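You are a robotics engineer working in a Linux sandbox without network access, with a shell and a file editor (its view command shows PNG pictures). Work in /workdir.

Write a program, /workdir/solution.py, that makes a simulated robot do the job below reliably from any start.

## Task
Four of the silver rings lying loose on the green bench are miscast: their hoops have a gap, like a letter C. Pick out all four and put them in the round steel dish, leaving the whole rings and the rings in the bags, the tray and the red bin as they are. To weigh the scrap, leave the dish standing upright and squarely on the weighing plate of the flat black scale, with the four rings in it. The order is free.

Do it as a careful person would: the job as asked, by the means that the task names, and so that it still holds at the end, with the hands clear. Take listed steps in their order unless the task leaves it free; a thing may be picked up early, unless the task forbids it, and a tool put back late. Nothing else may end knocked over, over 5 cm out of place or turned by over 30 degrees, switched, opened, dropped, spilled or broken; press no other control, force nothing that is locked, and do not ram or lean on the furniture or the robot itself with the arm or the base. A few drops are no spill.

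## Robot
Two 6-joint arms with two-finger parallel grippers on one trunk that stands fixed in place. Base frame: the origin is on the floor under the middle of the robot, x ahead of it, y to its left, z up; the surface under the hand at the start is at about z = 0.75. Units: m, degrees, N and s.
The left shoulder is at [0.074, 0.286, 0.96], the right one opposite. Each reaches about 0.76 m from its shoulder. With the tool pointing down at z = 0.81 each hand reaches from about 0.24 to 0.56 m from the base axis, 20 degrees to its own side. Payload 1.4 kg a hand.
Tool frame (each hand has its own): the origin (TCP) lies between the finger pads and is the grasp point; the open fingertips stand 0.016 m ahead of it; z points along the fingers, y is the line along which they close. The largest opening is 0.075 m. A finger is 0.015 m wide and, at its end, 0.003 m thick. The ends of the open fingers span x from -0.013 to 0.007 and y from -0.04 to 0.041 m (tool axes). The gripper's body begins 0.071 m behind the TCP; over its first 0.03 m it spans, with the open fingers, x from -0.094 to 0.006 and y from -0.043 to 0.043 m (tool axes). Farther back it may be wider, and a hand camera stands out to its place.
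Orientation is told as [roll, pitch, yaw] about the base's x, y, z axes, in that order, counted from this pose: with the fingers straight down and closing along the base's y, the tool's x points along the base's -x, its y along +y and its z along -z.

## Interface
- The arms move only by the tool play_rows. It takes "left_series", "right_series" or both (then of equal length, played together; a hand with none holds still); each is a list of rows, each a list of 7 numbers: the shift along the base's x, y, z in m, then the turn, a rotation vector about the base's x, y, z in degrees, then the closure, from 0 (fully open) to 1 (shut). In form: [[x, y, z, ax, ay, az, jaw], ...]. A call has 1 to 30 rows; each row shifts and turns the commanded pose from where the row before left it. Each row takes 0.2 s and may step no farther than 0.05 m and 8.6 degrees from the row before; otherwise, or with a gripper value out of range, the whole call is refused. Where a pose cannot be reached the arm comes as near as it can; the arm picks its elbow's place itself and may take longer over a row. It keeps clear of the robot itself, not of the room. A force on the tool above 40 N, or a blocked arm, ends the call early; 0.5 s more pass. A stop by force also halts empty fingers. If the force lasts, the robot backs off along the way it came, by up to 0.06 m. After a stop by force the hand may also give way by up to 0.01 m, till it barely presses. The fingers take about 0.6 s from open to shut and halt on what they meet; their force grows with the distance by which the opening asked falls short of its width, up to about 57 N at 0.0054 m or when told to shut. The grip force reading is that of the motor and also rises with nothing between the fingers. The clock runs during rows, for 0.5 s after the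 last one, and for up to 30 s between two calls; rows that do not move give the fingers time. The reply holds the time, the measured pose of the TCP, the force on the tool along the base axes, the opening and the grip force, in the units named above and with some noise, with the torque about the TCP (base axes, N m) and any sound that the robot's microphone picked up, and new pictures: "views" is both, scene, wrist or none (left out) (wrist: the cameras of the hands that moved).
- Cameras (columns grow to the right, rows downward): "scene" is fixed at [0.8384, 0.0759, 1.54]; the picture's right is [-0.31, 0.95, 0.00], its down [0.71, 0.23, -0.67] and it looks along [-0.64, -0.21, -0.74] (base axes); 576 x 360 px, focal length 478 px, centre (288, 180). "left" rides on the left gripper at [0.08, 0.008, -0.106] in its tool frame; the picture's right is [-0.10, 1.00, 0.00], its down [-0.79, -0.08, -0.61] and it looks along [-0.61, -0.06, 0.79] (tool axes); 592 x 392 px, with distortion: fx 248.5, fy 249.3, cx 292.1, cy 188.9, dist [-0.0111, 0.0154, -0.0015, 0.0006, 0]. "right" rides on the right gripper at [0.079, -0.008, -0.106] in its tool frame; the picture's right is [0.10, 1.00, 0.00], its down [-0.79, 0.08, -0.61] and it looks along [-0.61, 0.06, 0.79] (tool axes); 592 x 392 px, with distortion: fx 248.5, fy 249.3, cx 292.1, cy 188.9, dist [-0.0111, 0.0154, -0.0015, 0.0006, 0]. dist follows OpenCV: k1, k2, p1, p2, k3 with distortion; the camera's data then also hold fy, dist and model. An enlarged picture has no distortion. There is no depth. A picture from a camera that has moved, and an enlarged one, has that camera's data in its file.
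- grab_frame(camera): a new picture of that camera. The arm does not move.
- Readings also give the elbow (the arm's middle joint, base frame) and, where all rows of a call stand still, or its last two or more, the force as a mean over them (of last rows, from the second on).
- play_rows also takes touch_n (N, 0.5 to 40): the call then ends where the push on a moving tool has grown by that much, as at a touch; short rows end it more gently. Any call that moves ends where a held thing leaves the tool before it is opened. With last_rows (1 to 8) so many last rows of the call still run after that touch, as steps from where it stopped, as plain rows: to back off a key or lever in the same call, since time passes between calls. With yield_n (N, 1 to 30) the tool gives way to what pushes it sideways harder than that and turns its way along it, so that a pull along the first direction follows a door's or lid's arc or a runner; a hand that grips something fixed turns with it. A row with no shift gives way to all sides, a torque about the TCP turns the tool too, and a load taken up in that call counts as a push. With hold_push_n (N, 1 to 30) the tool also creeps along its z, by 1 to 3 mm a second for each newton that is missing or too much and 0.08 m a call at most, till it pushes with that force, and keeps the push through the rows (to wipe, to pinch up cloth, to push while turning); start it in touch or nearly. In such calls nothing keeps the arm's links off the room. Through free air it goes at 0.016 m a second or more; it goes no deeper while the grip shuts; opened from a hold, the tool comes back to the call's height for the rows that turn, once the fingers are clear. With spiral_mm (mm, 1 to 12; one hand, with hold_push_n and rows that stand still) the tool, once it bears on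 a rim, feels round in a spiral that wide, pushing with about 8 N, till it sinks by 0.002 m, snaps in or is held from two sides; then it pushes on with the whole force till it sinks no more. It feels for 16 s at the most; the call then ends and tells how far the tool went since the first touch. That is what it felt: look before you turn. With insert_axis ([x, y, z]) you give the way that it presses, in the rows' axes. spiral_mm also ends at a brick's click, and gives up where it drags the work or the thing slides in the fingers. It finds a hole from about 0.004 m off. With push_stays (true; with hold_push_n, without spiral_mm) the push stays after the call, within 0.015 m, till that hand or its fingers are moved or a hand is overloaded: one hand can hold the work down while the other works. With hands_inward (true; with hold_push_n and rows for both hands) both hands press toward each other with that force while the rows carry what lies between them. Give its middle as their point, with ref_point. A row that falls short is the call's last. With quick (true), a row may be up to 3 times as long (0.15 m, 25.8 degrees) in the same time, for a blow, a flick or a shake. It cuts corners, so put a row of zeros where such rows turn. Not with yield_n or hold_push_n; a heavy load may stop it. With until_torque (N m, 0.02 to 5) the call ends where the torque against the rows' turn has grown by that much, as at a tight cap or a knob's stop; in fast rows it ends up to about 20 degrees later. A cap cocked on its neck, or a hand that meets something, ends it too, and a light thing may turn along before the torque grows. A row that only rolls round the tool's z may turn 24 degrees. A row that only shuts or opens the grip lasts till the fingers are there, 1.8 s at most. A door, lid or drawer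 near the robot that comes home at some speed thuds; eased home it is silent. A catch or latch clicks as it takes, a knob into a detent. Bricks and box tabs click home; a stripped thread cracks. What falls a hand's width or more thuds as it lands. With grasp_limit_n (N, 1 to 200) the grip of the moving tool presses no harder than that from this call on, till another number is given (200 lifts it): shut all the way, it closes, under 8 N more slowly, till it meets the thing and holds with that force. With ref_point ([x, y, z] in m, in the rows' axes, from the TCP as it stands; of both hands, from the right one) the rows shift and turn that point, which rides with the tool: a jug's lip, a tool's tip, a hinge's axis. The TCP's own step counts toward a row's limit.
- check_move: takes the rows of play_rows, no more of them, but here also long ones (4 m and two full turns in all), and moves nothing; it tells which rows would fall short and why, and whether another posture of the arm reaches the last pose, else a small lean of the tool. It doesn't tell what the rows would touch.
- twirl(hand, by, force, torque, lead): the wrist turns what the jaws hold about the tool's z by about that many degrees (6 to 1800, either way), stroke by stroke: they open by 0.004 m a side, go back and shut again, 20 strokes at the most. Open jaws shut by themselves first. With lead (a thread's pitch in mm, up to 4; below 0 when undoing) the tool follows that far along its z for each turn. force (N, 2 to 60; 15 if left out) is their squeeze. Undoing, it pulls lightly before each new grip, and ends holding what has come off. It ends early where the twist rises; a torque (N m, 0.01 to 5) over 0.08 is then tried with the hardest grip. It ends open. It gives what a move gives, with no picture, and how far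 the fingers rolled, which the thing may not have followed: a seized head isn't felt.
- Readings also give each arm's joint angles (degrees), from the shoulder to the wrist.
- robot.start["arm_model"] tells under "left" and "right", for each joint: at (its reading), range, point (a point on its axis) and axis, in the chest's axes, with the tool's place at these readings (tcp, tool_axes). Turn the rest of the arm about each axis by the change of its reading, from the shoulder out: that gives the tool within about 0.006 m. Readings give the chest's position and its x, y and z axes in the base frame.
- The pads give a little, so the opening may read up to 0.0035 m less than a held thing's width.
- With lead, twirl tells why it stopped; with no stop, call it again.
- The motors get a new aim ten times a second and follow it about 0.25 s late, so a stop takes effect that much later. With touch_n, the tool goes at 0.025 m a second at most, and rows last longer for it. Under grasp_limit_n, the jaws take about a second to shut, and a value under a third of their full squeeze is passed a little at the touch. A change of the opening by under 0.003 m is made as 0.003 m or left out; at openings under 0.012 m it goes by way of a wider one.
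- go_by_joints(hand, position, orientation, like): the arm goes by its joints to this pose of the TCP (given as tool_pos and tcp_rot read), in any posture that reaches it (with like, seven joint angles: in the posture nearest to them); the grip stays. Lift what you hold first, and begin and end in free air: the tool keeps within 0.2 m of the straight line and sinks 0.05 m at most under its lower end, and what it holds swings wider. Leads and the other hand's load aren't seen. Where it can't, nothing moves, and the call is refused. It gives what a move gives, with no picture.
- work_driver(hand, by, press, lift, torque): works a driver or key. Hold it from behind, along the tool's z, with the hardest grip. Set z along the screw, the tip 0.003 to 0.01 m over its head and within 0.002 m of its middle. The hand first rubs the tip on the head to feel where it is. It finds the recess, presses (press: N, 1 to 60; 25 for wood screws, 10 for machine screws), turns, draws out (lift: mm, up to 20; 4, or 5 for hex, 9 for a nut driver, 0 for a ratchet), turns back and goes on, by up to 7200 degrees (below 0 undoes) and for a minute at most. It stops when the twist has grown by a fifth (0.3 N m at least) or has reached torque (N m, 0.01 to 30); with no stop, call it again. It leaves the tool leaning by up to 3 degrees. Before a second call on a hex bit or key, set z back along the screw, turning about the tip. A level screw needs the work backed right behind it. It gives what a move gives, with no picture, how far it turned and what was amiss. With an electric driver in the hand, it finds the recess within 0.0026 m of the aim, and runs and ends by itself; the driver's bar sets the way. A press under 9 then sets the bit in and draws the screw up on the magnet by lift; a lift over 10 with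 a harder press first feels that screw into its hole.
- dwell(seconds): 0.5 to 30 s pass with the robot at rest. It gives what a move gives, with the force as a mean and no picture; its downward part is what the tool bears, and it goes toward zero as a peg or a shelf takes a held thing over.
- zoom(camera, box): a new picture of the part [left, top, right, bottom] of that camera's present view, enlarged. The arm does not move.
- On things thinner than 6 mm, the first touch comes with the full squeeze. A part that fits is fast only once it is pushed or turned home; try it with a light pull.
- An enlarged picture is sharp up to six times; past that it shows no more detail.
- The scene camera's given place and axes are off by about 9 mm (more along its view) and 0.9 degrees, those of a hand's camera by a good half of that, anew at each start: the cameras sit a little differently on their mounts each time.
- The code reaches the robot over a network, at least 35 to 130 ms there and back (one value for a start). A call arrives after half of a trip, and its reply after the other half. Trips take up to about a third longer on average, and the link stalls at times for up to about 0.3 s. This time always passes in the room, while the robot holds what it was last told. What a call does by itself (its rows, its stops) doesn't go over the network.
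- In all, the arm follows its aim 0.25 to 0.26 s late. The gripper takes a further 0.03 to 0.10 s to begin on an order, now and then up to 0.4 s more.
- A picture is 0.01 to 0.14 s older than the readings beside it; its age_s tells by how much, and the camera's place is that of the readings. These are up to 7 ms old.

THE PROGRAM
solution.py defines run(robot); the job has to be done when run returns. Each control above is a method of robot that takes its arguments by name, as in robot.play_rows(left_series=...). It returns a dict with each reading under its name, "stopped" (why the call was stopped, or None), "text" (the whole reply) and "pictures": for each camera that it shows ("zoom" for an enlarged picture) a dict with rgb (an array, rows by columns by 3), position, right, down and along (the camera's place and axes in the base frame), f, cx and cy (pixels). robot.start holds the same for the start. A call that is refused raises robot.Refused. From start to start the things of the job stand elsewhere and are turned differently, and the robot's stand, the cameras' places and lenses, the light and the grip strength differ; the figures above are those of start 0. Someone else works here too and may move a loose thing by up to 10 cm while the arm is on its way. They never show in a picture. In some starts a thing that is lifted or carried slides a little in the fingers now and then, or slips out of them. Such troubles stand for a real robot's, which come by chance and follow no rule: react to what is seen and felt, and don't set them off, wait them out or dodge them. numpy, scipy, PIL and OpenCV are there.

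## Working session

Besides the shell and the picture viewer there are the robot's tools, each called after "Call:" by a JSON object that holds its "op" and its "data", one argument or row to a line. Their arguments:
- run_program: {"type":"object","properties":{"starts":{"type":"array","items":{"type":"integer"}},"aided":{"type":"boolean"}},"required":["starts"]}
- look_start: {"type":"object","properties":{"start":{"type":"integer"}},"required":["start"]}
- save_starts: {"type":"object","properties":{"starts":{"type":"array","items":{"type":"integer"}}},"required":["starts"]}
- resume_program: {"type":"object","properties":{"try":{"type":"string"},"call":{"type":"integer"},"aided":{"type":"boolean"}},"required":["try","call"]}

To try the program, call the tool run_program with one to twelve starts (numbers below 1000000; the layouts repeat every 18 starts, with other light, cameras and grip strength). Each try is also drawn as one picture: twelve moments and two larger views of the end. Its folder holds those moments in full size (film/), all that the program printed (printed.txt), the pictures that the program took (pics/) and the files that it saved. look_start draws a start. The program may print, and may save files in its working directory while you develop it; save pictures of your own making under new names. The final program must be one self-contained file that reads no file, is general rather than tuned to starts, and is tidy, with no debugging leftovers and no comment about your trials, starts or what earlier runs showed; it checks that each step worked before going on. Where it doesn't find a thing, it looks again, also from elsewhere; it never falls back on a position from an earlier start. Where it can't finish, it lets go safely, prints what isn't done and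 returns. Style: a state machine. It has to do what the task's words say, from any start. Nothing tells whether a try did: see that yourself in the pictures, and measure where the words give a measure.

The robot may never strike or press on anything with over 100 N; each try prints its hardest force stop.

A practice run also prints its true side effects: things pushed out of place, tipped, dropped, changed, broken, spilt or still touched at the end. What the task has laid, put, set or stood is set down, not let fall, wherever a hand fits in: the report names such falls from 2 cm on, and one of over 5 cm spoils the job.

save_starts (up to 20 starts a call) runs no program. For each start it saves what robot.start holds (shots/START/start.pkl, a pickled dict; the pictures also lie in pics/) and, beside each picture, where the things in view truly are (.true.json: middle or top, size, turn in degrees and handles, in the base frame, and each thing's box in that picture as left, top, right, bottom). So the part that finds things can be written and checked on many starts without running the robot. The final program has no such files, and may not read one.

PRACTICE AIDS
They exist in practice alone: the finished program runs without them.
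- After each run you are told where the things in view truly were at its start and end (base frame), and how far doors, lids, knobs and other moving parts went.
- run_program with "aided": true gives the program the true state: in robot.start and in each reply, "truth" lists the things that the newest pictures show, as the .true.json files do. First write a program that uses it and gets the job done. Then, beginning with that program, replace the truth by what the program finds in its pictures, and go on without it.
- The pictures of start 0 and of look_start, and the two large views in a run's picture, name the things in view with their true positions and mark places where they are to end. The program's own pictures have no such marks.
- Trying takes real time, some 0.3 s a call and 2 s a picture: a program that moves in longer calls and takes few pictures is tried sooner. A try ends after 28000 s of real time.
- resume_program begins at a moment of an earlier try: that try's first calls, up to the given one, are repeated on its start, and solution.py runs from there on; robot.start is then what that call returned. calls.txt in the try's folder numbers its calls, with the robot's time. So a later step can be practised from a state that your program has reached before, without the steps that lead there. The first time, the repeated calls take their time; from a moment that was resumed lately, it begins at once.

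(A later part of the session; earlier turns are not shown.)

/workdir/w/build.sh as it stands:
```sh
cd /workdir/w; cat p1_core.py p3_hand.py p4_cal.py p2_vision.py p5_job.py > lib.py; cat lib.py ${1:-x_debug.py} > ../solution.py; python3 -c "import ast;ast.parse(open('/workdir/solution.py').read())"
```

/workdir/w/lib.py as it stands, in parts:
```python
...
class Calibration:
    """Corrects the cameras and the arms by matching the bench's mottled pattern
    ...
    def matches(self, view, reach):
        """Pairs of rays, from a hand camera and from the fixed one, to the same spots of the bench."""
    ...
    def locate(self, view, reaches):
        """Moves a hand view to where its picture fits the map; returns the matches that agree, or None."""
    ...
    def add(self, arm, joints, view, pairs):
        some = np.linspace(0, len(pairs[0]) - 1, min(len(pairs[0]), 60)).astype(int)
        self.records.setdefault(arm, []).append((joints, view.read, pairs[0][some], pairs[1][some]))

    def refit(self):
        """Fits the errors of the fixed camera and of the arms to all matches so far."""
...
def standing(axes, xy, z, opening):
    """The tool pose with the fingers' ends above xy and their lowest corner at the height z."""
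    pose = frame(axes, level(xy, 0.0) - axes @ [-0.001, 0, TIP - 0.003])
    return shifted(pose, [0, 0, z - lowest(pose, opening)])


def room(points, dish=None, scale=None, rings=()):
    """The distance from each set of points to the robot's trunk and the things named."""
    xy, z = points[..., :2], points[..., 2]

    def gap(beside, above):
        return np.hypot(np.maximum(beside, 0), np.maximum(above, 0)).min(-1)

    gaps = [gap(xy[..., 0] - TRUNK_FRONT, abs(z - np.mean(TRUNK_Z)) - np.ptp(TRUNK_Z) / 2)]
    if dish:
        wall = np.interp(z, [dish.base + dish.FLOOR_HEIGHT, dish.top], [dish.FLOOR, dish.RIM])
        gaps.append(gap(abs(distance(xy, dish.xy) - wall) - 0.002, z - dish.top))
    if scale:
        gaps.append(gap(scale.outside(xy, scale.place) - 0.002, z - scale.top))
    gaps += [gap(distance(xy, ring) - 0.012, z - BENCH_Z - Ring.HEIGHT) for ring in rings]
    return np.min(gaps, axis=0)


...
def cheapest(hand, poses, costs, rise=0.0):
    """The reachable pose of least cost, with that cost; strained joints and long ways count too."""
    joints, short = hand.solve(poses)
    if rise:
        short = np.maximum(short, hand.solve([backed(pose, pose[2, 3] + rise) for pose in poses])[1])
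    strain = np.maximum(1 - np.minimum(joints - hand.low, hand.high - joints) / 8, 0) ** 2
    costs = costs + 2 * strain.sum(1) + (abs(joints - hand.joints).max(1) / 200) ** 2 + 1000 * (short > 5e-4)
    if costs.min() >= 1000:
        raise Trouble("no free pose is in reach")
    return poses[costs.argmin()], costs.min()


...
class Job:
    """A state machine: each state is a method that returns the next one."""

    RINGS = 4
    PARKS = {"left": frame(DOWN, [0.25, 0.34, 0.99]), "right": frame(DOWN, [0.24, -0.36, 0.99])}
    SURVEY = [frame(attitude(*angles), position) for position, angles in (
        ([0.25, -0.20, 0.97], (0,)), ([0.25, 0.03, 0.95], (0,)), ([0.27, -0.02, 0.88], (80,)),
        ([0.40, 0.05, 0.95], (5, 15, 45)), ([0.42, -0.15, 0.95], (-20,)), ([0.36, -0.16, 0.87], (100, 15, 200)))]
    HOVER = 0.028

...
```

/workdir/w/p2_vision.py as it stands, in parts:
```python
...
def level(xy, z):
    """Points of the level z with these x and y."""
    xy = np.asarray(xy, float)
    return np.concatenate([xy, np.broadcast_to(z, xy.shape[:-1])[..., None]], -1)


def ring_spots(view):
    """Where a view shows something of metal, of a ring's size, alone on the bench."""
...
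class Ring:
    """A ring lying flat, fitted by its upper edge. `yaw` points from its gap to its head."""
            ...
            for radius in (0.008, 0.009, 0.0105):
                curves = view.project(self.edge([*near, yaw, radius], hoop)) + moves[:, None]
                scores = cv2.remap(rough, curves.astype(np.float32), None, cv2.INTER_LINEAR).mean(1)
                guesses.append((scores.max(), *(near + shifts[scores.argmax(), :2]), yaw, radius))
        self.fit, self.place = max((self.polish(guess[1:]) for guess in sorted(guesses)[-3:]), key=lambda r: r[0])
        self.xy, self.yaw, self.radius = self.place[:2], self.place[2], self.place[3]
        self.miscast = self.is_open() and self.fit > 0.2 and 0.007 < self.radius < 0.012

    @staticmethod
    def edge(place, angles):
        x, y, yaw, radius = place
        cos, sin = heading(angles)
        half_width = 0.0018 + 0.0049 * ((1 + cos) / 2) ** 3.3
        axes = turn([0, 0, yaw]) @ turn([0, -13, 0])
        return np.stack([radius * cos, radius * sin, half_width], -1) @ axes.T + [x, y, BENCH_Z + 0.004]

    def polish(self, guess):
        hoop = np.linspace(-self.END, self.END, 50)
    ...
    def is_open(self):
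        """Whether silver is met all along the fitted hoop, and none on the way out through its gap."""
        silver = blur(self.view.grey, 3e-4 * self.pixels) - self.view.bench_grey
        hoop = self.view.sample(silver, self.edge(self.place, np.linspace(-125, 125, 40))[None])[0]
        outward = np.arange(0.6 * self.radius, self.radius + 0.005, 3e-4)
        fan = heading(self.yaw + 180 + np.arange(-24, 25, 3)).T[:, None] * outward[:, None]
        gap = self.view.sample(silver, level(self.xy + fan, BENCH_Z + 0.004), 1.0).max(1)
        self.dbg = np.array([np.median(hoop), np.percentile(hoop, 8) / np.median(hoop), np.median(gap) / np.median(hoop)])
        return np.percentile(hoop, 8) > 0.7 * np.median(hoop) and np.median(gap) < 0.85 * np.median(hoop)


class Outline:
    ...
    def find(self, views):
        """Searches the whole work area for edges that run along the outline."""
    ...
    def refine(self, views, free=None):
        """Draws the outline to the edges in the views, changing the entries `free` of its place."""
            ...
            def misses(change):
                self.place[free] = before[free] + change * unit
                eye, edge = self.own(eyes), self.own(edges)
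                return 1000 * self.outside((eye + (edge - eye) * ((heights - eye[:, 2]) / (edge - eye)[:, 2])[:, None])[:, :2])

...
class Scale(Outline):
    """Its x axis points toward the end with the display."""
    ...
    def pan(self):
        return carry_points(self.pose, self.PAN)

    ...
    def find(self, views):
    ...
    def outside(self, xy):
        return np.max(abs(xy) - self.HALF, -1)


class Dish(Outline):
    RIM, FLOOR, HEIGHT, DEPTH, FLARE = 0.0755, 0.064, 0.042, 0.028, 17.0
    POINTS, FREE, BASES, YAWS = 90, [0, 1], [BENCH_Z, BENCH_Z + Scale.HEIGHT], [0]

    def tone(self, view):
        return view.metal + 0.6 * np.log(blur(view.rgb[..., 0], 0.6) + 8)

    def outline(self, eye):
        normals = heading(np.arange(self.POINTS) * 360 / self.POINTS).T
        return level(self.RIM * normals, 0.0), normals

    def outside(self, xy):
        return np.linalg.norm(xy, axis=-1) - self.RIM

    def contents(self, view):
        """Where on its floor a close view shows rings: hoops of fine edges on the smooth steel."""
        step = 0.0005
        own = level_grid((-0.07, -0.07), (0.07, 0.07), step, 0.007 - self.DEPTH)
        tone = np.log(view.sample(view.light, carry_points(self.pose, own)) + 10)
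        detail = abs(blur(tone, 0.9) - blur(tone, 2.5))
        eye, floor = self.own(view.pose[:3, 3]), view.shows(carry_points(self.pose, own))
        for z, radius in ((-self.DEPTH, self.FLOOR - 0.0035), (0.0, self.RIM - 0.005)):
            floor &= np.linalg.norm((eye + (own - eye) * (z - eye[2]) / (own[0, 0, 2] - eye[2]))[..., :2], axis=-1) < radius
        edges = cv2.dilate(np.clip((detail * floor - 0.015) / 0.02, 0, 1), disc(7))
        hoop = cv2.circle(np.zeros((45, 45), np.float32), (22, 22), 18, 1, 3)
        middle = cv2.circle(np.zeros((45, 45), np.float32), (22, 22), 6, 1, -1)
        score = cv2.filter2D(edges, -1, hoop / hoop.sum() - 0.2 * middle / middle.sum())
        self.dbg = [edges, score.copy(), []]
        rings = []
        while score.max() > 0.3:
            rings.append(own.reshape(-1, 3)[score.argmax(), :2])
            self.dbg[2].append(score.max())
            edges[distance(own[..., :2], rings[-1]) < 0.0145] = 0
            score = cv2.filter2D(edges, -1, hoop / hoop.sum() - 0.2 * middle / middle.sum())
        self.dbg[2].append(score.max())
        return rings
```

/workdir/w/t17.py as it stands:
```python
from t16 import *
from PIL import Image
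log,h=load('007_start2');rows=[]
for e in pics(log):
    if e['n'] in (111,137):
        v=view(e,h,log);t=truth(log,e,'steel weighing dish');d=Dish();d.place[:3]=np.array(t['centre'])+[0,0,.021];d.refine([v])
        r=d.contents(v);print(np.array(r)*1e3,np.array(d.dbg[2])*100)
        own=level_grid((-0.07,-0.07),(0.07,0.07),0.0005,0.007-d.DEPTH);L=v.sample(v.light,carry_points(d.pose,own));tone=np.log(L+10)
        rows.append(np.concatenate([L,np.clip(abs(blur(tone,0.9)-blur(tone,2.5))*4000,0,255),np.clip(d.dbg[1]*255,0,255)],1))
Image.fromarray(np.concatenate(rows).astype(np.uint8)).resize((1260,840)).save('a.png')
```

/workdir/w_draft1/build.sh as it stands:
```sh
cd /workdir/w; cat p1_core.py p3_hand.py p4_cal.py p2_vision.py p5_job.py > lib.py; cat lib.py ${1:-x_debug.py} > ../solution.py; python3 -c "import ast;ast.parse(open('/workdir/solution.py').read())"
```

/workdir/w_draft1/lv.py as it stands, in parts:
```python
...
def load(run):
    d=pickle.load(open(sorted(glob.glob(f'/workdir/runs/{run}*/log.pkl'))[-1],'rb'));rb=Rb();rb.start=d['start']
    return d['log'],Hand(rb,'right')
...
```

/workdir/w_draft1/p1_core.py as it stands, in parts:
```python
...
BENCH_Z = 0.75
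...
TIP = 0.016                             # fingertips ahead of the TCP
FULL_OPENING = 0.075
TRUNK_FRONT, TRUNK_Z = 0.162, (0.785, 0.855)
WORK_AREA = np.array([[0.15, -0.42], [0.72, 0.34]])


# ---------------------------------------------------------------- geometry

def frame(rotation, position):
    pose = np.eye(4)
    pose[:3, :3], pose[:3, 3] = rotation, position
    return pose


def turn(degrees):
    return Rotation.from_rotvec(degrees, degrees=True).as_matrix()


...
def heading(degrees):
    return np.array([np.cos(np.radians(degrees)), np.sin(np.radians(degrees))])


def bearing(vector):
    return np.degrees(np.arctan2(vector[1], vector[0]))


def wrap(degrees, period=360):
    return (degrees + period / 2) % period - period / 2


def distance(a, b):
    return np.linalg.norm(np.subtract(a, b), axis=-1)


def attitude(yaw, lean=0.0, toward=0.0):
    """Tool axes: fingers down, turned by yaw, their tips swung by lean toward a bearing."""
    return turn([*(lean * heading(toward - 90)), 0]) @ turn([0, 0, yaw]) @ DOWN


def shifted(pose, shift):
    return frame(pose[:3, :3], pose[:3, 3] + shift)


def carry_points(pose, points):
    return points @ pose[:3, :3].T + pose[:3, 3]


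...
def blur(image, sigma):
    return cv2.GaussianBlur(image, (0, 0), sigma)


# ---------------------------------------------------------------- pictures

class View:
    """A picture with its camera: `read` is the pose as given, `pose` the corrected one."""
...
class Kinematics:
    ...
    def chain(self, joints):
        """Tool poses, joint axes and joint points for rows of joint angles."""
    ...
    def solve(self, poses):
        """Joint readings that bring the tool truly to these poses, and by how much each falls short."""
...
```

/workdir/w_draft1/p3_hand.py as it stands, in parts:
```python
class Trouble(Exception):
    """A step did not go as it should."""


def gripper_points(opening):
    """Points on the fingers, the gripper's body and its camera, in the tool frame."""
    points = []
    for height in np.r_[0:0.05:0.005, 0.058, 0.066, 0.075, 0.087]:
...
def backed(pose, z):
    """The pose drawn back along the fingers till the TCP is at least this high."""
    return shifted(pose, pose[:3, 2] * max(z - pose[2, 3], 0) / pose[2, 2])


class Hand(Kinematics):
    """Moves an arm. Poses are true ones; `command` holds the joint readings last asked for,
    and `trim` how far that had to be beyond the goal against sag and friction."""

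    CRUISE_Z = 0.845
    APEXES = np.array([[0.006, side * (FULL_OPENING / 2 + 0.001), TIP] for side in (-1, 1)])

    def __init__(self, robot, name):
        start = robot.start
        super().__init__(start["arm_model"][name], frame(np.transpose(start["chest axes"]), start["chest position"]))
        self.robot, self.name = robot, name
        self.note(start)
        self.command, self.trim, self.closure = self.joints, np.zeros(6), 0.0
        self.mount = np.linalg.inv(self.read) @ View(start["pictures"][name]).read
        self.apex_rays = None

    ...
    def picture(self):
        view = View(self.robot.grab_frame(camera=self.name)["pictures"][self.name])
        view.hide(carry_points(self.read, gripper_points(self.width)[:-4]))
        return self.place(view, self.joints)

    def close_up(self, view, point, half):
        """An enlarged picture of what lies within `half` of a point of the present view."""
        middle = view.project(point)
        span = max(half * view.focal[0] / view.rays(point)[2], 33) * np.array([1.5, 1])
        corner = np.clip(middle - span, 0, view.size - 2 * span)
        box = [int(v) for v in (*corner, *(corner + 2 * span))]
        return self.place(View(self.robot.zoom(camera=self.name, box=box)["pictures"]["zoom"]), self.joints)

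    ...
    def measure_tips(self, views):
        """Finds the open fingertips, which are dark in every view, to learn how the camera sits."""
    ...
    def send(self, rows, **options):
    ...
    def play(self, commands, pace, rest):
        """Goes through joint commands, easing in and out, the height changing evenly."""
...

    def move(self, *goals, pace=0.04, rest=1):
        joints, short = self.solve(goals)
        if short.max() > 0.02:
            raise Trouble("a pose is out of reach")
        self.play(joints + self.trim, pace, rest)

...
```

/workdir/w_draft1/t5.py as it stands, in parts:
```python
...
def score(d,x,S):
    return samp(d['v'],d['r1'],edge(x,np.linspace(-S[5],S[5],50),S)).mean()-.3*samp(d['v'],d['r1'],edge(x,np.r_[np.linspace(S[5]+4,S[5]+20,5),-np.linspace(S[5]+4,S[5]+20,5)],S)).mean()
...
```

View /workdir/w/a.png

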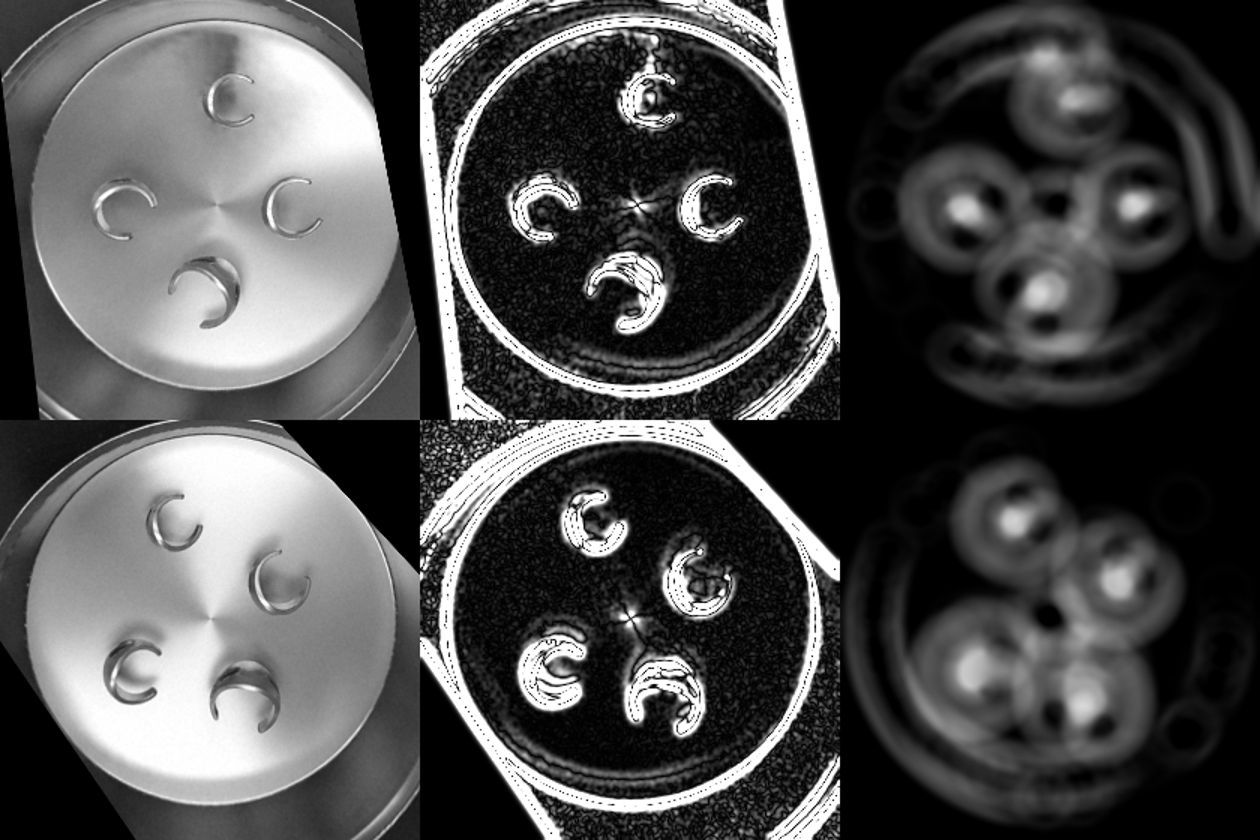

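```bash
cd /workdir/w && python3 - <<'E'
s=open('p2_vision.py').read()
s=s.replace("detail = abs(blur(tone, 0.9) - blur(tone, 2.5))","detail = abs(blur(tone, 0.8) - blur(tone, 1.8))")
s=s.replace("np.clip((detail * floor - 0.015) / 0.02, 0, 1)","np.clip((detail * floor - 0.02) / 0.02, 0, 1)")
s=s.replace("while score.max() > 0.3:","while score.max() > 0.45:")
s=s.replace("""    POINTS, FREE, BASES, YAWS = 90, [0, 1], [BENCH_Z, BENCH_Z + Scale.HEIGHT], [0]
""","""    POINTS, FREE, BASES, YAWS = 90, [0, 1], [BENCH_Z, BENCH_Z + Scale.HEIGHT], [0]
    WEIGHT = 3.1
""")
s=s.replace("return np.percentile(hoop, 8) > 0.7 * np.median(hoop)","return np.percentile(hoop, 8) > 0.6 * np.median(hoop)")
open('p2_vision.py','w').write(s)

s=open('p3_hand.py').read()
s=s.replace('''    """A step did not go as it should."""
''','''    """A step did not go as it should."""


class OutOfReach(Trouble):
    """The arm has no free pose for a step."""
''')
s=s.replace('''    and `trim` how far that had to be beyond the goal against sag and friction."""

    CRUISE_Z = 0.845
''','''    and `trim` how far that had to be beyond the goal for what the model of the joints misses."""

    CRUISE_Z = 0.845
    FRICTION = np.array([0.15, 0.6, 0.3, 0.25, 0.12, 0.3])      # degrees by which each joint trails
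    STIFFNESS = np.radians([80, 80, 80, 10, 10, 10])            # N m a degree
''')
s=s.replace('''        self.mount = np.linalg.inv(self.read) @ View(start["pictures"][name]).read
''','''        self.load, self.load_point = 0.0, np.zeros(3)
        self.mount = np.linalg.inv(self.read) @ View(start["pictures"][name]).read
''')
i=s.index("    def move(self, *goals")
s=s[:i]+'''    def aim(self, joints, step):
        """The command that brings the arm to these joints when it comes by this step."""
        pose, axes, points = (part[0] for part in self.chain(joints[None]))
        torques = np.sum(axes * np.cross(carry_points(pose, self.load_point) - points, [0, 0, -self.load]), 1)
        return joints + self.trim + self.FRICTION * np.clip(step / 0.1, -1, 1) - torques / self.STIFFNESS

    def move(self, *goals, pace=0.04, rest=1):
        """Goes through poses; before each leg the joints take up their friction and the load."""
        joints, short = self.solve(goals)
        if short.max() > 0.02:
            raise OutOfReach("a pose is out of reach")
        legs = zip([self.joints, *joints], joints)
        self.play([self.aim(end, b - a) for a, b in legs for end in (a, b)], pace, rest)

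    def rise(self):
        if self.pose[2, 3] < self.CRUISE_Z - 0.015:
            self.move(backed(self.pose, self.CRUISE_Z), pace=0.02)

    def travel(self, goal, opening=FULL_OPENING):
        """Takes the empty hand to a pose by way of a height that clears all on the bench."""
        self.rise()
        self.closure, self.trim = 1 - opening / FULL_OPENING, np.zeros(6)
        way = [backed(goal, self.CRUISE_Z), goal] if goal[2, 3] < self.CRUISE_Z - 0.01 else [goal]
        self.move(*way, rest=2)
        if abs(self.joints - self.command).max() > 2.5:
            self.command = self.joints
            self.move(goal, rest=2)

    def settle(self, goal, tolerance):
        """Corrects the tool's place till it is this near to the goal."""
        wanted = self.solve(goal)[0][0]
        for _ in range(5):
            if distance(self.pose[:3, 3], goal[:3, 3]) < tolerance:
                return
            step = wanted - self.joints
            self.trim = np.clip(self.trim + 0.8 * step, -4, 4)
            self.play([self.aim(wanted, step)], 0.01, 1)
        if distance(self.pose[:3, 3], goal[:3, 3]) > tolerance + 0.003:
            raise Trouble("the arm does not get to its place")

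    def set_jaws(self, opening, **options):
        self.closure = 1 - opening / FULL_OPENING
        self.send([np.zeros(6)] * 3, **options)
'''
open('p3_hand.py','w').write(s)
E
cat > p5_job.py <<'E'


# ---------------------------------------------------------------- planning

def lowest(pose, opening):
    return carry_points(pose, gripper_points(opening))[:, 2].min()


def raised(pose, height):
    return backed(pose, pose[2, 3] + height)


def standing(axes, xy, z, opening):
    """The tool pose with the fingers' ends above xy and their lowest corner at the height z."""
    pose = frame(axes, level(xy, 0.0) - axes @ [-0.001, 0, TIP - 0.003])
    return shifted(pose, [0, 0, z - lowest(pose, opening)])


def room(points, dish=None, scale=None, rings=()):
    """The distance from each set of points to the robot's trunk and the things named."""
    def gap(beside, above):
        return np.hypot(np.maximum(beside, 0), np.maximum(above, 0)).min(-1)

    gaps = [gap(points[..., 0] - TRUNK_FRONT, abs(points[..., 2] - np.mean(TRUNK_Z)) - np.ptp(TRUNK_Z) / 2)]
    if dish:
        own = dish.own(points)
        inset = np.interp(own[..., 2], [-dish.DEPTH, 0], [dish.RIM - dish.FLOOR, 0])
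        gaps.append(gap(abs(dish.outside(own[..., :2]) + inset) - 0.002, own[..., 2]))
    if scale:
        own = scale.own(points)
        gaps.append(gap(scale.outside(own[..., :2]) - 0.002, own[..., 2]))
    gaps += [gap(distance(points[..., :2], ring) - 0.012, points[..., 2] - BENCH_Z - Ring.HEIGHT) for ring in rings]
    return np.min(gaps, axis=0)


def crowding(poses, opening, *things):
    """A cost for coming down to each pose with little room for the gripper."""
    own = np.concatenate([gripper_points(opening) - [0, 0, back] for back in np.linspace(0, 0.045, 4)])
    gaps = room(np.array([carry_points(pose, own) for pose in poses]), *things)
    return 12 * np.maximum(1 - gaps / 0.015, 0) ** 2 + BARRED * (gaps < 0.002)


def screening(hand, poses, point, dish):
    """A cost for each pose from which the trunk or the dish hides what lies round a point."""
    around = point + level(0.018 * heading(np.arange(0, 360, 90)).T, 0.0)
    lines = [np.linspace(around, (pose @ hand.mount)[:3, 3], 40)[1:].reshape(-1, 3) for pose in poses]
    return 10 * np.maximum(1 - room(np.array(lines), dish) / 0.012, 0) ** 2


def cheapest(hand, poses, costs, rise=0.0):
    """The reachable pose of least cost, with that cost; strained joints and long ways count too."""
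    joints, short = hand.solve(poses)
    if rise:
        short = np.maximum(short, hand.solve([raised(pose, rise) for pose in poses])[1])
    strain = np.maximum(1 - np.minimum(joints - hand.low, hand.high - joints) / 8, 0) ** 2
    costs = costs + 2 * strain.sum(1) + (abs(joints - hand.joints).max(1) / 200) ** 2 + BARRED * (short > 5e-4)
    if costs.min() >= BARRED:
        raise OutOfReach("no free pose is in reach")
    return poses[costs.argmin()], costs.min()


def plan_look(hand, point, span, dish, scale, roll=None):
    """A pose that has the hand's camera above a point, at the distance `span`."""
    out = bearing(point[:2] - hand.shoulder)
    poses, costs = [], []
    for twist in range(-100, 101, 20):
        for lean in (-12, 0, 10, 20, 30):
            axes = attitude(out + twist, lean, out)
            sight = axes @ turn([0, -15, 0])[:, 2]
            poses.append(frame(axes, point - span * sight - axes @ hand.mount[:3, 3]))
            costs.append((np.degrees(np.arccos(-sight[2])) / 15) ** 2 + (0 if roll is None else abs(twist - roll) / 30))
    aside = dish if distance(point[:2], dish.xy) > dish.RIM else None
    return cheapest(hand, poses, costs + crowding(poses, FULL_OPENING) + screening(hand, poses, point, aside))[0]


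def plan_pinch(hand, ring, opening, dish, scale, others):
    """A pose with the fingertips on the bench on both sides of a ring, best across its gap's axis."""
    choices = np.array([(twist, lean) for twist in range(0, 360, 10) for lean in (-25, -17, -9, 0, 9, 17, 25, 30)])
    poses = [standing(attitude(ring.yaw + twist, lean, ring.yaw + twist), ring.xy, BENCH_Z, opening)
             for twist, lean in choices]
    costs = ((wrap(choices[:, 0], 180) / 22) ** 2 + (choices[:, 1] / 15) ** 2
             + crowding(poses, opening, dish, scale, others)
             + screening(hand, [raised(pose, HOVER) for pose in poses], level(ring.xy, Ring.MIDDLE_Z), dish) / 2)
    return cheapest(hand, poses, costs, CARRY_HEIGHT)[0]


def plan_lay(hand, opening, dish, taken):
    """A pose with the fingertips just above a free place of the dish's floor, and that place."""
    out = bearing(dish.xy - hand.shoulder)
    floor = dish.place[2] - dish.DEPTH
    choices = [(0.028 * heading(way), twist, lean)
               for way in range(0, 360, 30) for twist in range(-90, 91, 30) for lean in (0, 10, 20, 28)]
    poses = [standing(attitude(out + twist, lean, out), dish.xy + place, floor + 0.003, opening)
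             for place, twist, lean in choices]
    costs = [(lean / 20) ** 2 + 15 * max([1 - distance(place, other) / 0.038 for other in taken] + [0])
             for place, _, lean in choices]
    return cheapest(hand, poses, costs + crowding(poses, opening, dish), 0.035)[0]


def plan_shift(hand, dish, scale):
    """Poses with the dish's wall between the fingers: where it stands, and on the weighing plate."""
    def best_grip(top, side, rise):
        out = bearing(hand.shoulder - top[:2])
        poses, costs = [], []
        for way in range(-90, 91, 10):
            axes = attitude(out + way + side * 90, dish.FLARE, out + way + 180)
            rim = top + level((dish.RIM - 0.001) * heading(out + way), 0.0)
            poses.append(frame(axes, rim - axes @ [-0.005, 0, TIP - 0.019]))
            costs.append((way / 60) ** 2)
        return cheapest(hand, poses, costs + crowding(poses, RIM_OPENING, None, scale), rise)

    plans = []
    for side in (-1, 1):
        try:
            plans.append((best_grip(dish.place[:3], side, 0.035), best_grip(scale.pan + [0, 0, dish.HEIGHT], side, 0.02)))
        except OutOfReach:
            continue
    if not plans:
        raise OutOfReach("the dish cannot be taken to the scale")
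    pick, put = min(plans, key=lambda plan: plan[0][1] + plan[1][1])
    return pick[0], put[0]


# ---------------------------------------------------------------- the job

class Job:
    """A state machine: each state is a method that returns the next one."""

    RINGS = 4
    MOST_TROUBLES, MOST_SEARCHES, MOST_SHIFTS = 14, 3, 4
    CENTRED = 0.006
    # For the right hand; position, then yaw, lean and the lean's bearing.
    PARK = ([0.24, -0.36, 0.99], (0, 0, 0))
    SURVEY = (([0.25, -0.20, 0.97], (0, 0, 0)), ([0.25, 0.03, 0.95], (0, 0, 0)), ([0.27, -0.02, 0.88], (80, 0, 0)),
              ([0.40, 0.05, 0.95], (5, 15, 45)), ([0.42, -0.15, 0.95], (-20, 0, 0)), ([0.36, -0.16, 0.87], (100, 15, 200)))

    def __init__(self, robot):
        self.robot = robot
        self.hand, self.idle = Hand(robot, "right"), Hand(robot, "left")
        self.calibration, self.dish, self.scale = None, Dish(), Scale()
        self.spots, self.passed, self.laid = [], [], []
        self.ring = self.grasp = self.target = None
        self.holding = self.weighed = False
        self.released = self.searches = self.shifts = self.troubles = 0

    def run(self):
        state = self.map_bench
        while state:
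            try:
                state = state()
            except (Trouble, self.robot.Refused) as trouble:
                print(f"{state.__name__}: {trouble}")
                self.troubles += 1
                if self.troubles > self.MOST_TROUBLES:
                    state = self.finish
                else:
                    state = self.change_hands if isinstance(trouble, OutOfReach) else self.recover

    # ------------------------------------------------------------ looking

    def post(self, hand, position, angles):
        side = 1 if hand.name == "right" else -1
        return frame(attitude(*np.multiply(angles, [side, 1, side])), np.multiply(position, [1, side, 1]))

    def scene(self):
        view = View(self.robot.grab_frame(camera="scene")["pictures"]["scene"])
        if self.calibration:
            view.pose = self.calibration.scene.pose
        return view

    def calibrate(self, view, joints, reaches):
        pairs = self.calibration.locate(self.hand.place(view, joints), reaches)
        if pairs:
            self.calibration.add(self.hand, joints, view, pairs)
            self.calibration.refit()
        self.hand.place(view, joints)
        return bool(pairs)

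    def look(self):
        view = self.hand.picture()
        self.calibrate(view, self.hand.joints, (8,))
        self.note_spots(view)
        return view

    def look_at(self, point, span, roll=None):
        self.hand.travel(plan_look(self.hand, point, span, self.dish, self.scale, roll))
        return self.look()

    def note_spots(self, view):
        for spot in ring_spots(view):
            if all(distance(spot, known) > 0.02 for known in self.spots + self.passed):
                self.spots.append(spot)

    def forget(self, spot):
        self.spots = [other for other in self.spots if distance(other, spot) > 0.02]

    def ring_near(self, view, xy):
        return Ring(self.hand.close_up(view, level(xy, Ring.MIDDLE_Z), 0.03), xy)

    def track(self, thing, view):
        """Finds the dish or the scale again in a view, and tells how far it is from where it was."""
        before = thing.place.copy()
        if thing.refine([view]).support < 0.25 and thing.find([view, self.scene()]).refine([view]).support < 0.25:
            thing.place = before
            raise Trouble(f"the {type(thing).__name__.lower()} is not seen")
        return distance(before[:3], thing.place[:3])

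    def look_into_dish(self):
        view = self.look_at(self.dish.place[:3], 0.27)
        if self.track(self.dish, view) > 0.02:
            view = self.look_at(self.dish.place[:3], 0.27)
            self.track(self.dish, view)
        self.laid = self.dish.contents(self.hand.close_up(view, self.dish.place[:3] - [0, 0, 0.02], 0.075))
        return view

    def check_hold(self, what):
        if self.hand.width < 0.0012:
            raise Trouble(f"the {what} is not in the fingers")

    def let_go(self):
        """Puts back what the hand still holds, opens the fingers a little and draws back."""
        hand, holding = self.hand, self.holding
        self.holding = False
        if holding and hand.width >= 0.0012:
            if distance(hand.pose[:2, 3], self.grasp[:2, 3]) > 0.03:
                hand.move(shifted(self.target, [0, 0, 0.03]), shifted(self.grasp, [0, 0, 0.048]), pace=0.015)
            hand.move(self.grasp, pace=0.008, rest=2)
        hand.load = 0.0
        if hand.closure == 1:
            hand.set_jaws(hand.width + 0.012)
        hand.rise()

    # ------------------------------------------------------------ states: finding things

    def map_bench(self):
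        for hand in (self.idle, self.hand):
            hand.travel(self.post(hand, *self.PARK))
        self.calibration = self.calibration or Calibration(self.scene())
        return self.survey

    def survey(self):
        """Looks over the bench, each time from somewhat other places."""
        hand, shots = self.hand, []
        offset = 0.03 * (self.searches > 0) * level(heading(120 * self.searches + 90), 0.3)
        self.searches += 1
        for position, angles in self.SURVEY:
            hand.travel(self.post(hand, position + offset, angles))
            shots.append((hand.picture(), hand.joints))
        hand.measure_tips([view for view, _ in shots])
        missed = [shot for shot in shots if not self.calibrate(*shot, (30, 6))]
        missed = [shot for shot in missed if not self.calibrate(*shot, (30, 6))]
        if len(missed) > len(shots) - 3:
            raise Trouble("the bench's pattern is not recognised")
        hand.travel(self.post(hand, *self.PARK))
        views = [hand.place(*shot) for shot in shots] + [self.scene()]
        if min(self.dish.find(views).support, self.scale.find(views).support) < 0.4:
            raise Trouble("the dish or the scale is not found")
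        self.spots, self.passed = [], []
        for view in views:
            self.note_spots(view)
        return self.inspect

    def inspect(self):
        """Looks closely at the nearest thing that may be a ring."""
        if not self.spots:
            return self.count
        spot = min(self.spots, key=lambda xy: xy[0])
        try:
            view = self.look_at(level(spot, Ring.MIDDLE_Z), 0.22, (None, 60, -60)[(self.searches - 1) % 3] if self.searches else None)
        except OutOfReach:
            self.forget(spot)
            self.passed.append(spot)
            return self.inspect
        self.forget(spot)
        spot = min(ring_spots(view) + [spot], key=lambda xy: distance(xy, spot) or 0.02)
        self.ring = self.ring_near(view, spot)
        if self.ring.miscast:
            return self.approach
        self.passed.append(spot)
        return self.inspect

    def count(self):
        """Counts the rings in the dish; the bench is searched again while some are missing."""
        self.look_into_dish()
        if len(self.laid) >= self.RINGS and (self.released >= self.RINGS or self.searches):
            return self.size_up
        return self.survey if self.searches < self.MOST_SEARCHES else self.size_up

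    # ------------------------------------------------------------ states: a ring

    def approach(self):
        """Hovers over the ring and makes sure that it is still there and has a gap."""
        hand, ring = self.hand, self.ring
        opening = 2 * ring.radius + 0.018
        self.forget(ring.xy)
        plan_lay(hand, opening, self.dish, self.laid)
        self.grasp = plan_pinch(hand, ring, opening, self.dish, self.scale, self.spots + self.passed)
        hand.travel(raised(self.grasp, HOVER), opening)
        self.ring = self.ring_near(self.look(), ring.xy)
        self.forget(ring.xy)
        if not self.ring.miscast:
            return self.inspect
        self.grasp = shifted(self.grasp, level(self.ring.xy - ring.xy, 0.0))
        return self.pinch

    def pinch(self):
        hand = self.hand
        for height, tolerance in ((0.018, 0.0025), (0.003, 0.0015)):
            goal = raised(self.grasp, height)
            hand.move(goal, pace=0.01)
            hand.settle(goal, tolerance)
        hand.move(shifted(goal, [0, 0, -0.010]), pace=0.005, rest=3)
        hand.set_jaws(0.0, grasp_limit_n=20)
        self.check_hold("ring")
        self.holding, self.target = True, self.grasp
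        hand.move(raised(self.grasp, CARRY_HEIGHT), pace=0.015)
        hand.settle(raised(self.grasp, CARRY_HEIGHT), 0.003)
        self.check_hold("ring")
        return self.carry

    def carry(self):
        """Brings the ring over the dish, just higher than the rim, and makes sure where the dish is."""
        hand, dish = self.hand, self.dish
        self.target = plan_lay(hand, hand.width + 0.012, dish, self.laid)
        before, over = dish.xy, raised(self.target, dish.DEPTH + 0.004)
        hand.move(shifted(hand.pose, [0, 0, max(dish.place[2] - dish.HEIGHT - BENCH_Z, 0)]), over, pace=0.025, rest=2)
        self.check_hold("ring")
        if self.track(dish, self.look()) > 0.012:
            return self.carry
        self.target = shifted(self.target, level(dish.xy - before, 0.0))
        return self.lay

    def lay(self):
        hand = self.hand
        hand.move(raised(self.target, 0.012), pace=0.012)
        hand.settle(raised(self.target, 0.012), 0.003)
        hand.move(self.target, pace=0.008)
        self.check_hold("ring")
        self.holding = False
        self.laid.append(carry_points(self.target, np.array([0, 0, TIP]))[:2] - self.dish.xy)
        self.released, self.searches = self.released + 1, 0
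        self.let_go()
        return self.count if len(self.laid) >= self.RINGS else self.inspect

    # ------------------------------------------------------------ states: the dish

    def size_up(self):
        """Looks at the scale and sees whether the dish stands on the middle of its plate."""
        view = self.look_at(self.scale.pan + [0, 0, 0.02], 0.3)
        self.track(self.scale, view)
        if distance(self.dish.xy, self.scale.pan[:2]) < 0.05:
            self.track(self.dish, view)
        self.weighed = distance(self.dish.place[:3], self.scale.pan + [0, 0, Dish.HEIGHT]) < self.CENTRED
        return self.finish if self.weighed or self.shifts >= self.MOST_SHIFTS else self.grip_dish

    def grip_dish(self):
        hand, dish = self.hand, self.dish
        self.grasp, self.target = plan_shift(hand, dish, self.scale)
        before = dish.xy
        hand.travel(raised(self.grasp, 0.035), RIM_OPENING)
        if self.track(dish, self.look()) > 0.012:
            return self.grip_dish
        self.grasp = shifted(self.grasp, level(dish.xy - before, 0.0))
        for height, tolerance in ((0.025, 0.003), (0.0, 0.0015)):
            hand.move(raised(self.grasp, height), pace=0.012)
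            hand.settle(raised(self.grasp, height), tolerance)
        hand.set_jaws(0.0, grasp_limit_n=200)
        self.check_hold("dish")
        return self.shift_dish

    def shift_dish(self):
        hand, dish = self.hand, self.dish
        self.holding, self.shifts = True, self.shifts + 1
        hand.load, hand.load_point = dish.WEIGHT, carry_points(np.linalg.inv(self.grasp), dish.place[:3] - [0, 0, dish.DEPTH])
        over = shifted(self.target, [0, 0, 0.018])
        up = shifted(self.grasp, [0, 0, over[2, 3] - self.grasp[2, 3]])
        for goal, pace in ((up, 0.008), (over, 0.015)):
            hand.move(goal, pace=pace, rest=2)
            hand.settle(goal, 0.003)
            self.check_hold("dish")
            hand.picture()
        return self.set_down

    def set_down(self):
        hand = self.hand
        hand.move(self.target, pace=0.005)
        hand.load = 0.0
        hand.move(self.target, pace=0.005, rest=2)
        self.holding = False
        self.dish.place[:3] = self.scale.pan + [0, 0, Dish.HEIGHT]
        self.let_go()
        return self.count

    # ------------------------------------------------------------ states: trouble and the end

    def recover(self):
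        self.let_go()
        if not self.dish.support or not self.scale.support:
            return self.map_bench
        self.look_into_dish()
        return self.size_up if min(len(self.laid), self.released) >= self.RINGS else self.survey

    def change_hands(self):
        self.let_go()
        self.hand, self.idle = self.idle, self.hand
        self.searches = 0
        return self.map_bench

    def finish(self):
        for step in (self.let_go, lambda: self.hand.travel(self.post(self.hand, *self.PARK))):
            try:
                step()
            except (Trouble, self.robot.Refused) as trouble:
                print(f"finish: {trouble}")
        if len(self.laid) < self.RINGS:
            print(f"Not done: only {len(self.laid)} of the {self.RINGS} miscast rings are seen in the dish.")
        if not self.weighed:
            print("Not done: the dish does not stand squarely on the weighing plate.")
E
python3 - <<'E'
s=open('/workdir/w/p1_core.py').read()
s=s.replace('''WORK_AREA = np.array([[0.15, -0.42], [0.72, 0.34]])
''','''WORK_AREA = np.array([[0.15, -0.42], [0.72, 0.34]])
HOVER = 0.028                           # fingertips above the bench for the last look at a ring
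CARRY_HEIGHT = 0.049                    # a carried ring just clears the dish's rim
RIM_OPENING = 0.03
BARRED = 1000                           # the cost of a pose that may not be used
''')
open('/workdir/w/p1_core.py','w').write(s)
E
cat > x_debug.py <<'E'


import pickle, time, traceback
LOG = []
np.set_printoptions(precision=1, suppress=True, linewidth=170)
class Spy:
    def __init__(s, robot): s.r = robot; s.start = robot.start; s.Refused = robot.Refused; s.n = 0; s.job = None; s.state = ''; s.clock = 0
    def __getattr__(s, name):
        def call(**kw):
            r = getattr(s.r, name)(**kw); s.n += 1; s.clock = r.get('clock', s.clock)
            e = dict(n=s.n, call=name, state=s.state, kw=kw, reply=r)
            if s.job: e.update(hand=s.job.hand.name, error=s.job.hand.error.copy(), command=s.job.hand.command.copy(), joints=s.job.hand.joints.copy(), width=s.job.hand.width)
            LOG.append(e)
            odd = [k + ': ' + str(v) for k, v in r.items() if 'reach' in k or 'sound' in k or 'heard' in k]
            if r.get('stopped') or odd: note('   ! %d %s %s %s' % (s.n, s.state, str(r.get('stopped'))[:150], [o[:150] for o in odd]))
            return r
        return call
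NOTES = []
def note(t): NOTES.append(t)
def run(robot):
    spy = Spy(robot); job = Job(spy); spy.job = job; seq = []
    def wrapped(name):
        f = getattr(job, name)
        def g(*a):
            spy.state = name; extra = ''
            try: nxt = f(*a)
            except Exception as ex:
                note('%d %s RAISED %s' % (spy.n, name, str(ex)[:120])); seq.append(name[:3].upper()); raise
            finally:
                LOG.append(dict(call='state', state=name, dish=job.dish.place.copy(), scale=job.scale.place.copy(), ring=job.ring and job.ring.place.copy(), grasp=job.grasp, target=job.target, scene=job.calibration and job.calibration.scene.pose))
            h = job.hand
            if name in ('inspect', 'approach') and job.ring is not None: r = job.ring; extra = '%s y%.0f r%.1f f%.2f %s %s' % ((r.xy * 1e3).round(1), r.yaw, r.radius * 1e3, r.fit, (r.dbg * 100).astype(int), r.miscast)
            if name == 'survey': extra = 'dish %s %.2f scale %s %.1f %.2f spots %s mount %s' % (job.dish.xy * 1e3, job.dish.support, job.scale.xy * 1e3, wrap(job.scale.place[5]), job.scale.support, (np.array(job.spots) * 1e3).round().astype(int).tolist(), h.error[6:9] * 1e3)
            if name == 'pinch': extra = 'w %.1f lean %.0f rel %.0f' % (h.width * 1e3, np.degrees(np.arccos(-job.grasp[2, 2])), wrap(bearing(job.grasp[:2, 1]) - 90 - job.ring.yaw, 180))
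            if name in ('carry', 'grip_dish'): extra = 'w %.1f dish %s %.2f' % (h.width * 1e3, job.dish.place[:3] * 1e3, job.dish.support)
            if name == 'count': extra = 'dish %s %.2f scores %s' % (job.dish.place[:3] * 1e3, job.dish.support, (np.array(job.dish.dbg[2]) * 100).astype(int))
            if name == 'size_up': extra = 'off %s dish %.2f scale %.2f' % ((job.dish.place[:3] - job.scale.pan - [0, 0, .042]) * 1e3, job.dish.support, job.scale.support)
            note('%d %.0fs %s %s' % (spy.n, spy.clock, name, extra)); seq.append(name[:3])
            return nxt
        g.__name__ = name
        setattr(job, name, g)
    for name in STATES: wrapped(name)
    try: job.run()
    except Exception: print(traceback.format_exc()[-600:])
    print(' '.join(seq).replace('ins app pin car lay', 'R'), '| %d calls %.0f s' % (spy.n, spy.clock))
    open('notes.txt', 'w').write('\n'.join(NOTES) + '\n')
    pickle.dump(dict(log=LOG, start=robot.start), open('log.pkl', 'wb'))
STATES = ['map_bench', 'survey', 'inspect', 'count', 'approach', 'pinch', 'carry', 'lay', 'size_up', 'grip_dish', 'shift_dish', 'set_down', 'recover', 'change_hands', 'finish']
E
sh build.sh; python3 t17.py; python3 - <<'E'
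import sys;sys.path.insert(0,'/workdir/w')
from lv import *
import time
log,h=load('007_start0');h.error=log[-2]['error'] if 'error' in log[-2] else h.error
d=Dish();d.place[:2]=[.458,-.232];s=Scale();s.place[:2]=[.43,.08]
def desc(p): return '%s lean %.0f cam %s'%(p[:3,3]*1e3,np.degrees(np.arccos(-p[2,2])),(p@h.mount)[:3,3]*1e3)
class R: pass
for xy in ([.192,-.124],[.176,.114],[.205,.139],[.45,-.058],[.35,-.2]):
    t=time.time();print(xy,desc(plan_look(h,level(xy,.756),.22,d,s)),'%.2f'%(time.time()-t))
    for yaw in (0,45,90):
        r=R();r.xy=np.array(xy);r.yaw=yaw;t=time.time()
        try:p=plan_pinch(h,r,.036,d,s,[]);print('   ',yaw,desc(p),'rel %.0f'%wrap(bearing(p[:2,1])-90-yaw,180),'%.2f'%(time.time()-t))
        except Trouble as e: print('   ',yaw,e)
d.place[:2]=[.558,-.014];s.place[:2]=[.53,.18]
try: print([desc(p) for p in plan_shift(h,d,s)])
except Trouble as e: print(e)
print(desc(plan_look(h,s.pan+[0,0,.02],.3,d,s)))
E
```

```text
[[  0.  -30. ]
 [ -2.   27. ]
 [ 27.5  -3. ]
 [-36.    7.5]] [86.4 84.3 82.5 72.8 32.5]
[[-36.  -12. ]
 [-16.5  23. ]
 [ 24.5  11. ]
 [ 11.5 -25. ]] [88.5 84.7 83.8 81.1 30.1]
[0.192, -0.124] [220.2 -86.4 854.9] lean 12 cam [ 171.5 -118.8  975. ] 0.03
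    0 [ 196.6 -124.   766.8] lean 25 cam [ 168.2 -132.8  897.1] rel 0 0.43
    45 [ 194.3 -122.4  766.9] lean 17 cam [ 161.5 -156.1  891.9] rel -10 0.32
    90 [ 195.5 -121.1  766.8] lean 25 cam [ 179.4 -146.   897.1] rel -50 0.32
[0.176, 0.114] [196.9 128.4 862.5] lean 0 cam [120.8  99.9 968.5] 0.03
    0 [177.  114.  766.7] lean 9 cam [113.8 105.2 884. ] rel 0 0.32
    45 [178.8 114.2 766.9] lean 17 cam [133.5 101.5 891.9] rel -40 0.33
    90 [180.3 112.4 766.8] lean 25 cam [150.6 113.9 897.1] rel 70 0.32
[0.205, 0.139] [230.1 135.4 862.5] lean 0 cam [154.9 166.  968.5] 0.03
    0 [207.8 139.  766.9] lean 17 cam [161.6 130.2 891.9] rel 0 0.34
    45 [206.  139.3 766.7] lean 9 cam [147.2 114.5 884. ] rel -30 0.44
    90 [206.8 136.8 766.9] lean 17 cam [170.4 166.6 891.9] rel 40 0.34
[0.45, -0.058] [472.4 -69.9 862.5] lean 0 cam [412.  -15.6 968.5] 0.03
    0 [449. -58. 766.] lean 0 cam [368.2 -66.8 872. ] rel 0 0.38
    45 [449.3 -58.7 766. ] lean 0 cam [ 398.4 -122.   872. ] rel 0 0.39
    90 [450. -59. 766.] lean 0 cam [ 458.8 -139.8  872. ] rel 0 0.38
[0.35, -0.2] [ 390.1 -176.9  855.2] lean 12 cam [ 339.1 -203.7  975.7] 0.03
    0 [ 345.3 -199.2  767.2] lean 17 cam [ 237.2 -189.   845. ] rel -10 0.33
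    45 [ 343.6 -200.6  767.2] lean 25 cam [ 226.8 -219.6  829.2] rel -40 0.33
    90 [ 349.  -197.3  766.9] lean 17 cam [ 373.1 -237.8  891.9] rel 20 0.32
['[498.3 -57.3 789.1] lean 17 cam [416.3 -20.6 888. ]', '[450.  140.  807.1] lean 17 cam [370.1 181.2 906. ]']
[457.2 115.1 951.2] lean 30 cam [ 365.   135.5 1045.7]
```

```bash
cd /workdir/w && python3 - <<'E'
s=open('p5_job.py').read()
s=s.replace('''    """The distance from each set of points to the robot's trunk and the things named."""
    def gap(beside, above):
        return np.hypot(np.maximum(beside, 0), np.maximum(above, 0)).min(-1)
''','''    """The distance from each set of points to the robot's trunk and the things named; below 0 inside."""
    def gap(beside, above):
        inside = np.minimum(np.maximum(beside, above), 0)
        return (np.hypot(np.maximum(beside, 0), np.maximum(above, 0)) + inside).min(-1)
''')
s=s.replace("return 10 * np.maximum(1 - room(np.array(lines), dish) / 0.012, 0) ** 2","return 6 * np.maximum(1 - room(np.array(lines), dish) / 0.012, 0) ** 2")
s=s.replace("for lean in (-12, 0, 10, 20, 30):\n            axes = attitude(out + twist, lean, out)","for lean, toward in [(0, 0), (10, out), (20, out), (30, out), (12, 180), (24, 180)]:\n            axes = attitude(out + twist, lean, toward)")
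open('p5_job.py','w').write(s)
E
sh build.sh; cat > t18.py <<'E'
from lv import *
import time
log,h=load('007_start0');h.error=log[-2]['error'] if 'error' in log[-2] else h.error
d=Dish();d.place[:2]=[.458,-.232];s=Scale();s.place[:2]=[.43,.08]
def desc(p): return '%s lean %.0f cam %s'%(p[:3,3]*1e3,np.degrees(np.arccos(-p[2,2])),(p@h.mount)[:3,3]*1e3)
class R: pass
for xy in ([.192,-.124],[.176,.114],[.205,.139],[.198,.006],[.35,-.2]):
    t=time.time();print(xy,desc(plan_look(h,level(xy,.756),.22,d,s)),'%.2f'%(time.time()-t))
    for yaw in (0,45,90,135):
        r=R();r.xy=np.array(xy);r.yaw=yaw;t=time.time()
        try:p=plan_pinch(h,r,.036,d,s,[]);print('   ',yaw,desc(p),'rel %.0f'%wrap(bearing(p[:2,1])-90-yaw,180),'%.2f'%(time.time()-t))
        except Trouble as e: print('   ',yaw,e)
E
python3 t18.py; grep -A6 -e '--- 5 ' -e '--- 4 ' truths.txt | grep misc
```

```text
[0.192, -0.124] [ 238.3 -118.2  855. ] lean 12 cam [ 180.9 -117.2  975.6] 0.04
    0 [ 196.6 -124.   766.8] lean 25 cam [ 168.2 -132.8  897.1] rel 0 0.43
    45 [ 194.3 -122.4  766.9] lean 17 cam [ 161.5 -156.1  891.9] rel -10 0.33
    90 [ 195.5 -121.1  766.8] lean 25 cam [ 179.4 -146.   897.1] rel -50 0.34
    135 [ 195.8 -126.6  766.8] lean 25 cam [ 167.5 -117.5  897.1] rel 10 0.33
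[0.176, 0.114] [242.4 111.6 843. ] lean 24 cam [215.5 138.7 971. ] 0.03
    0 [180.6 114.  766.8] lean 25 cam [152.2 105.2 897.1] rel 0 0.35
    45 [180.6 114.4 766.8] lean 25 cam [153.  103.2 897.1] rel -40 0.38
    90 [180.3 112.4 766.8] lean 25 cam [150.6 113.9 897.1] rel 70 0.35
    135 [180.4 112.8 766.8] lean 25 cam [150.7 111.7 897.1] rel 30 0.39
[0.205, 0.139] [251.7 135.4 854.9] lean 12 cam [200.1 166.  974.3] 0.04
    0 [207.8 139.  766.9] lean 17 cam [161.6 130.2 891.9] rel 0 0.33
    45 [206.  139.3 766.7] lean 9 cam [147.2 114.5 884. ] rel -30 0.33
    90 [206.8 136.8 766.9] lean 17 cam [170.4 166.6 891.9] rel 40 0.32
    135 [207.  137.  766.9] lean 17 cam [168.1 163.5 891.9] rel -0 0.34
[0.198, 0.006] [242.5  17.1 855.4] lean 12 cam [186.8   0.3 975.6] 0.03
    0 [200.8   6.  766.9] lean 17 cam [154.6  -2.8 891.9] rel 0 0.36
    45 [200.3   7.6 766.9] lean 17 cam [167.5 -26.1 891.9] rel -10 0.34
    90 [200.9   2.5 766.8] lean 25 cam [176.   18.6 897.1] rel 40 0.32
    135 [200.3   4.4 766.9] lean 17 cam [157.4  23.7 891.9] rel 10 0.32
[0.35, -0.2] [ 395.6 -191.7  855.2] lean 12 cam [ 338.5 -199.   975.7] 0.03
    0 [ 345.3 -199.2  767.2] lean 17 cam [ 237.2 -189.   845. ] rel -10 0.32
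    45 [ 343.6 -200.6  767.2] lean 25 cam [ 226.8 -219.6  829.2] rel -40 0.32
    90 [ 349.  -197.3  766.9] lean 17 cam [ 373.1 -237.8  891.9] rel 20 0.32
    135 [ 349.3 -199.3  766.7] lean 9 cam [ 400.1 -237.8  884. ] rel 0 0.32
```

```bash
cd /workdir/w && python3 - <<'E'
s=open('p5_job.py').read()
s=s.replace('''        if not self.ring.miscast:
            return self.inspect
        self.grasp = shifted(''','''        if not (self.ring.miscast or self.ring.matches(ring)):
            return self.inspect
        self.grasp = shifted(''')
open('p5_job.py','w').write(s)
s=open('p2_vision.py').read()
s=s.replace('''    @staticmethod
    def edge(place, angles):''','''    def matches(self, other):
        return self.fit > 0.2 and distance(self.xy, other.xy) < 0.006 and abs(wrap(self.yaw - other.yaw)) < 15

    @staticmethod
    def edge(place, angles):''')
open('p2_vision.py','w').write(s)
E
sh build.sh
```

```text
(no output)
```

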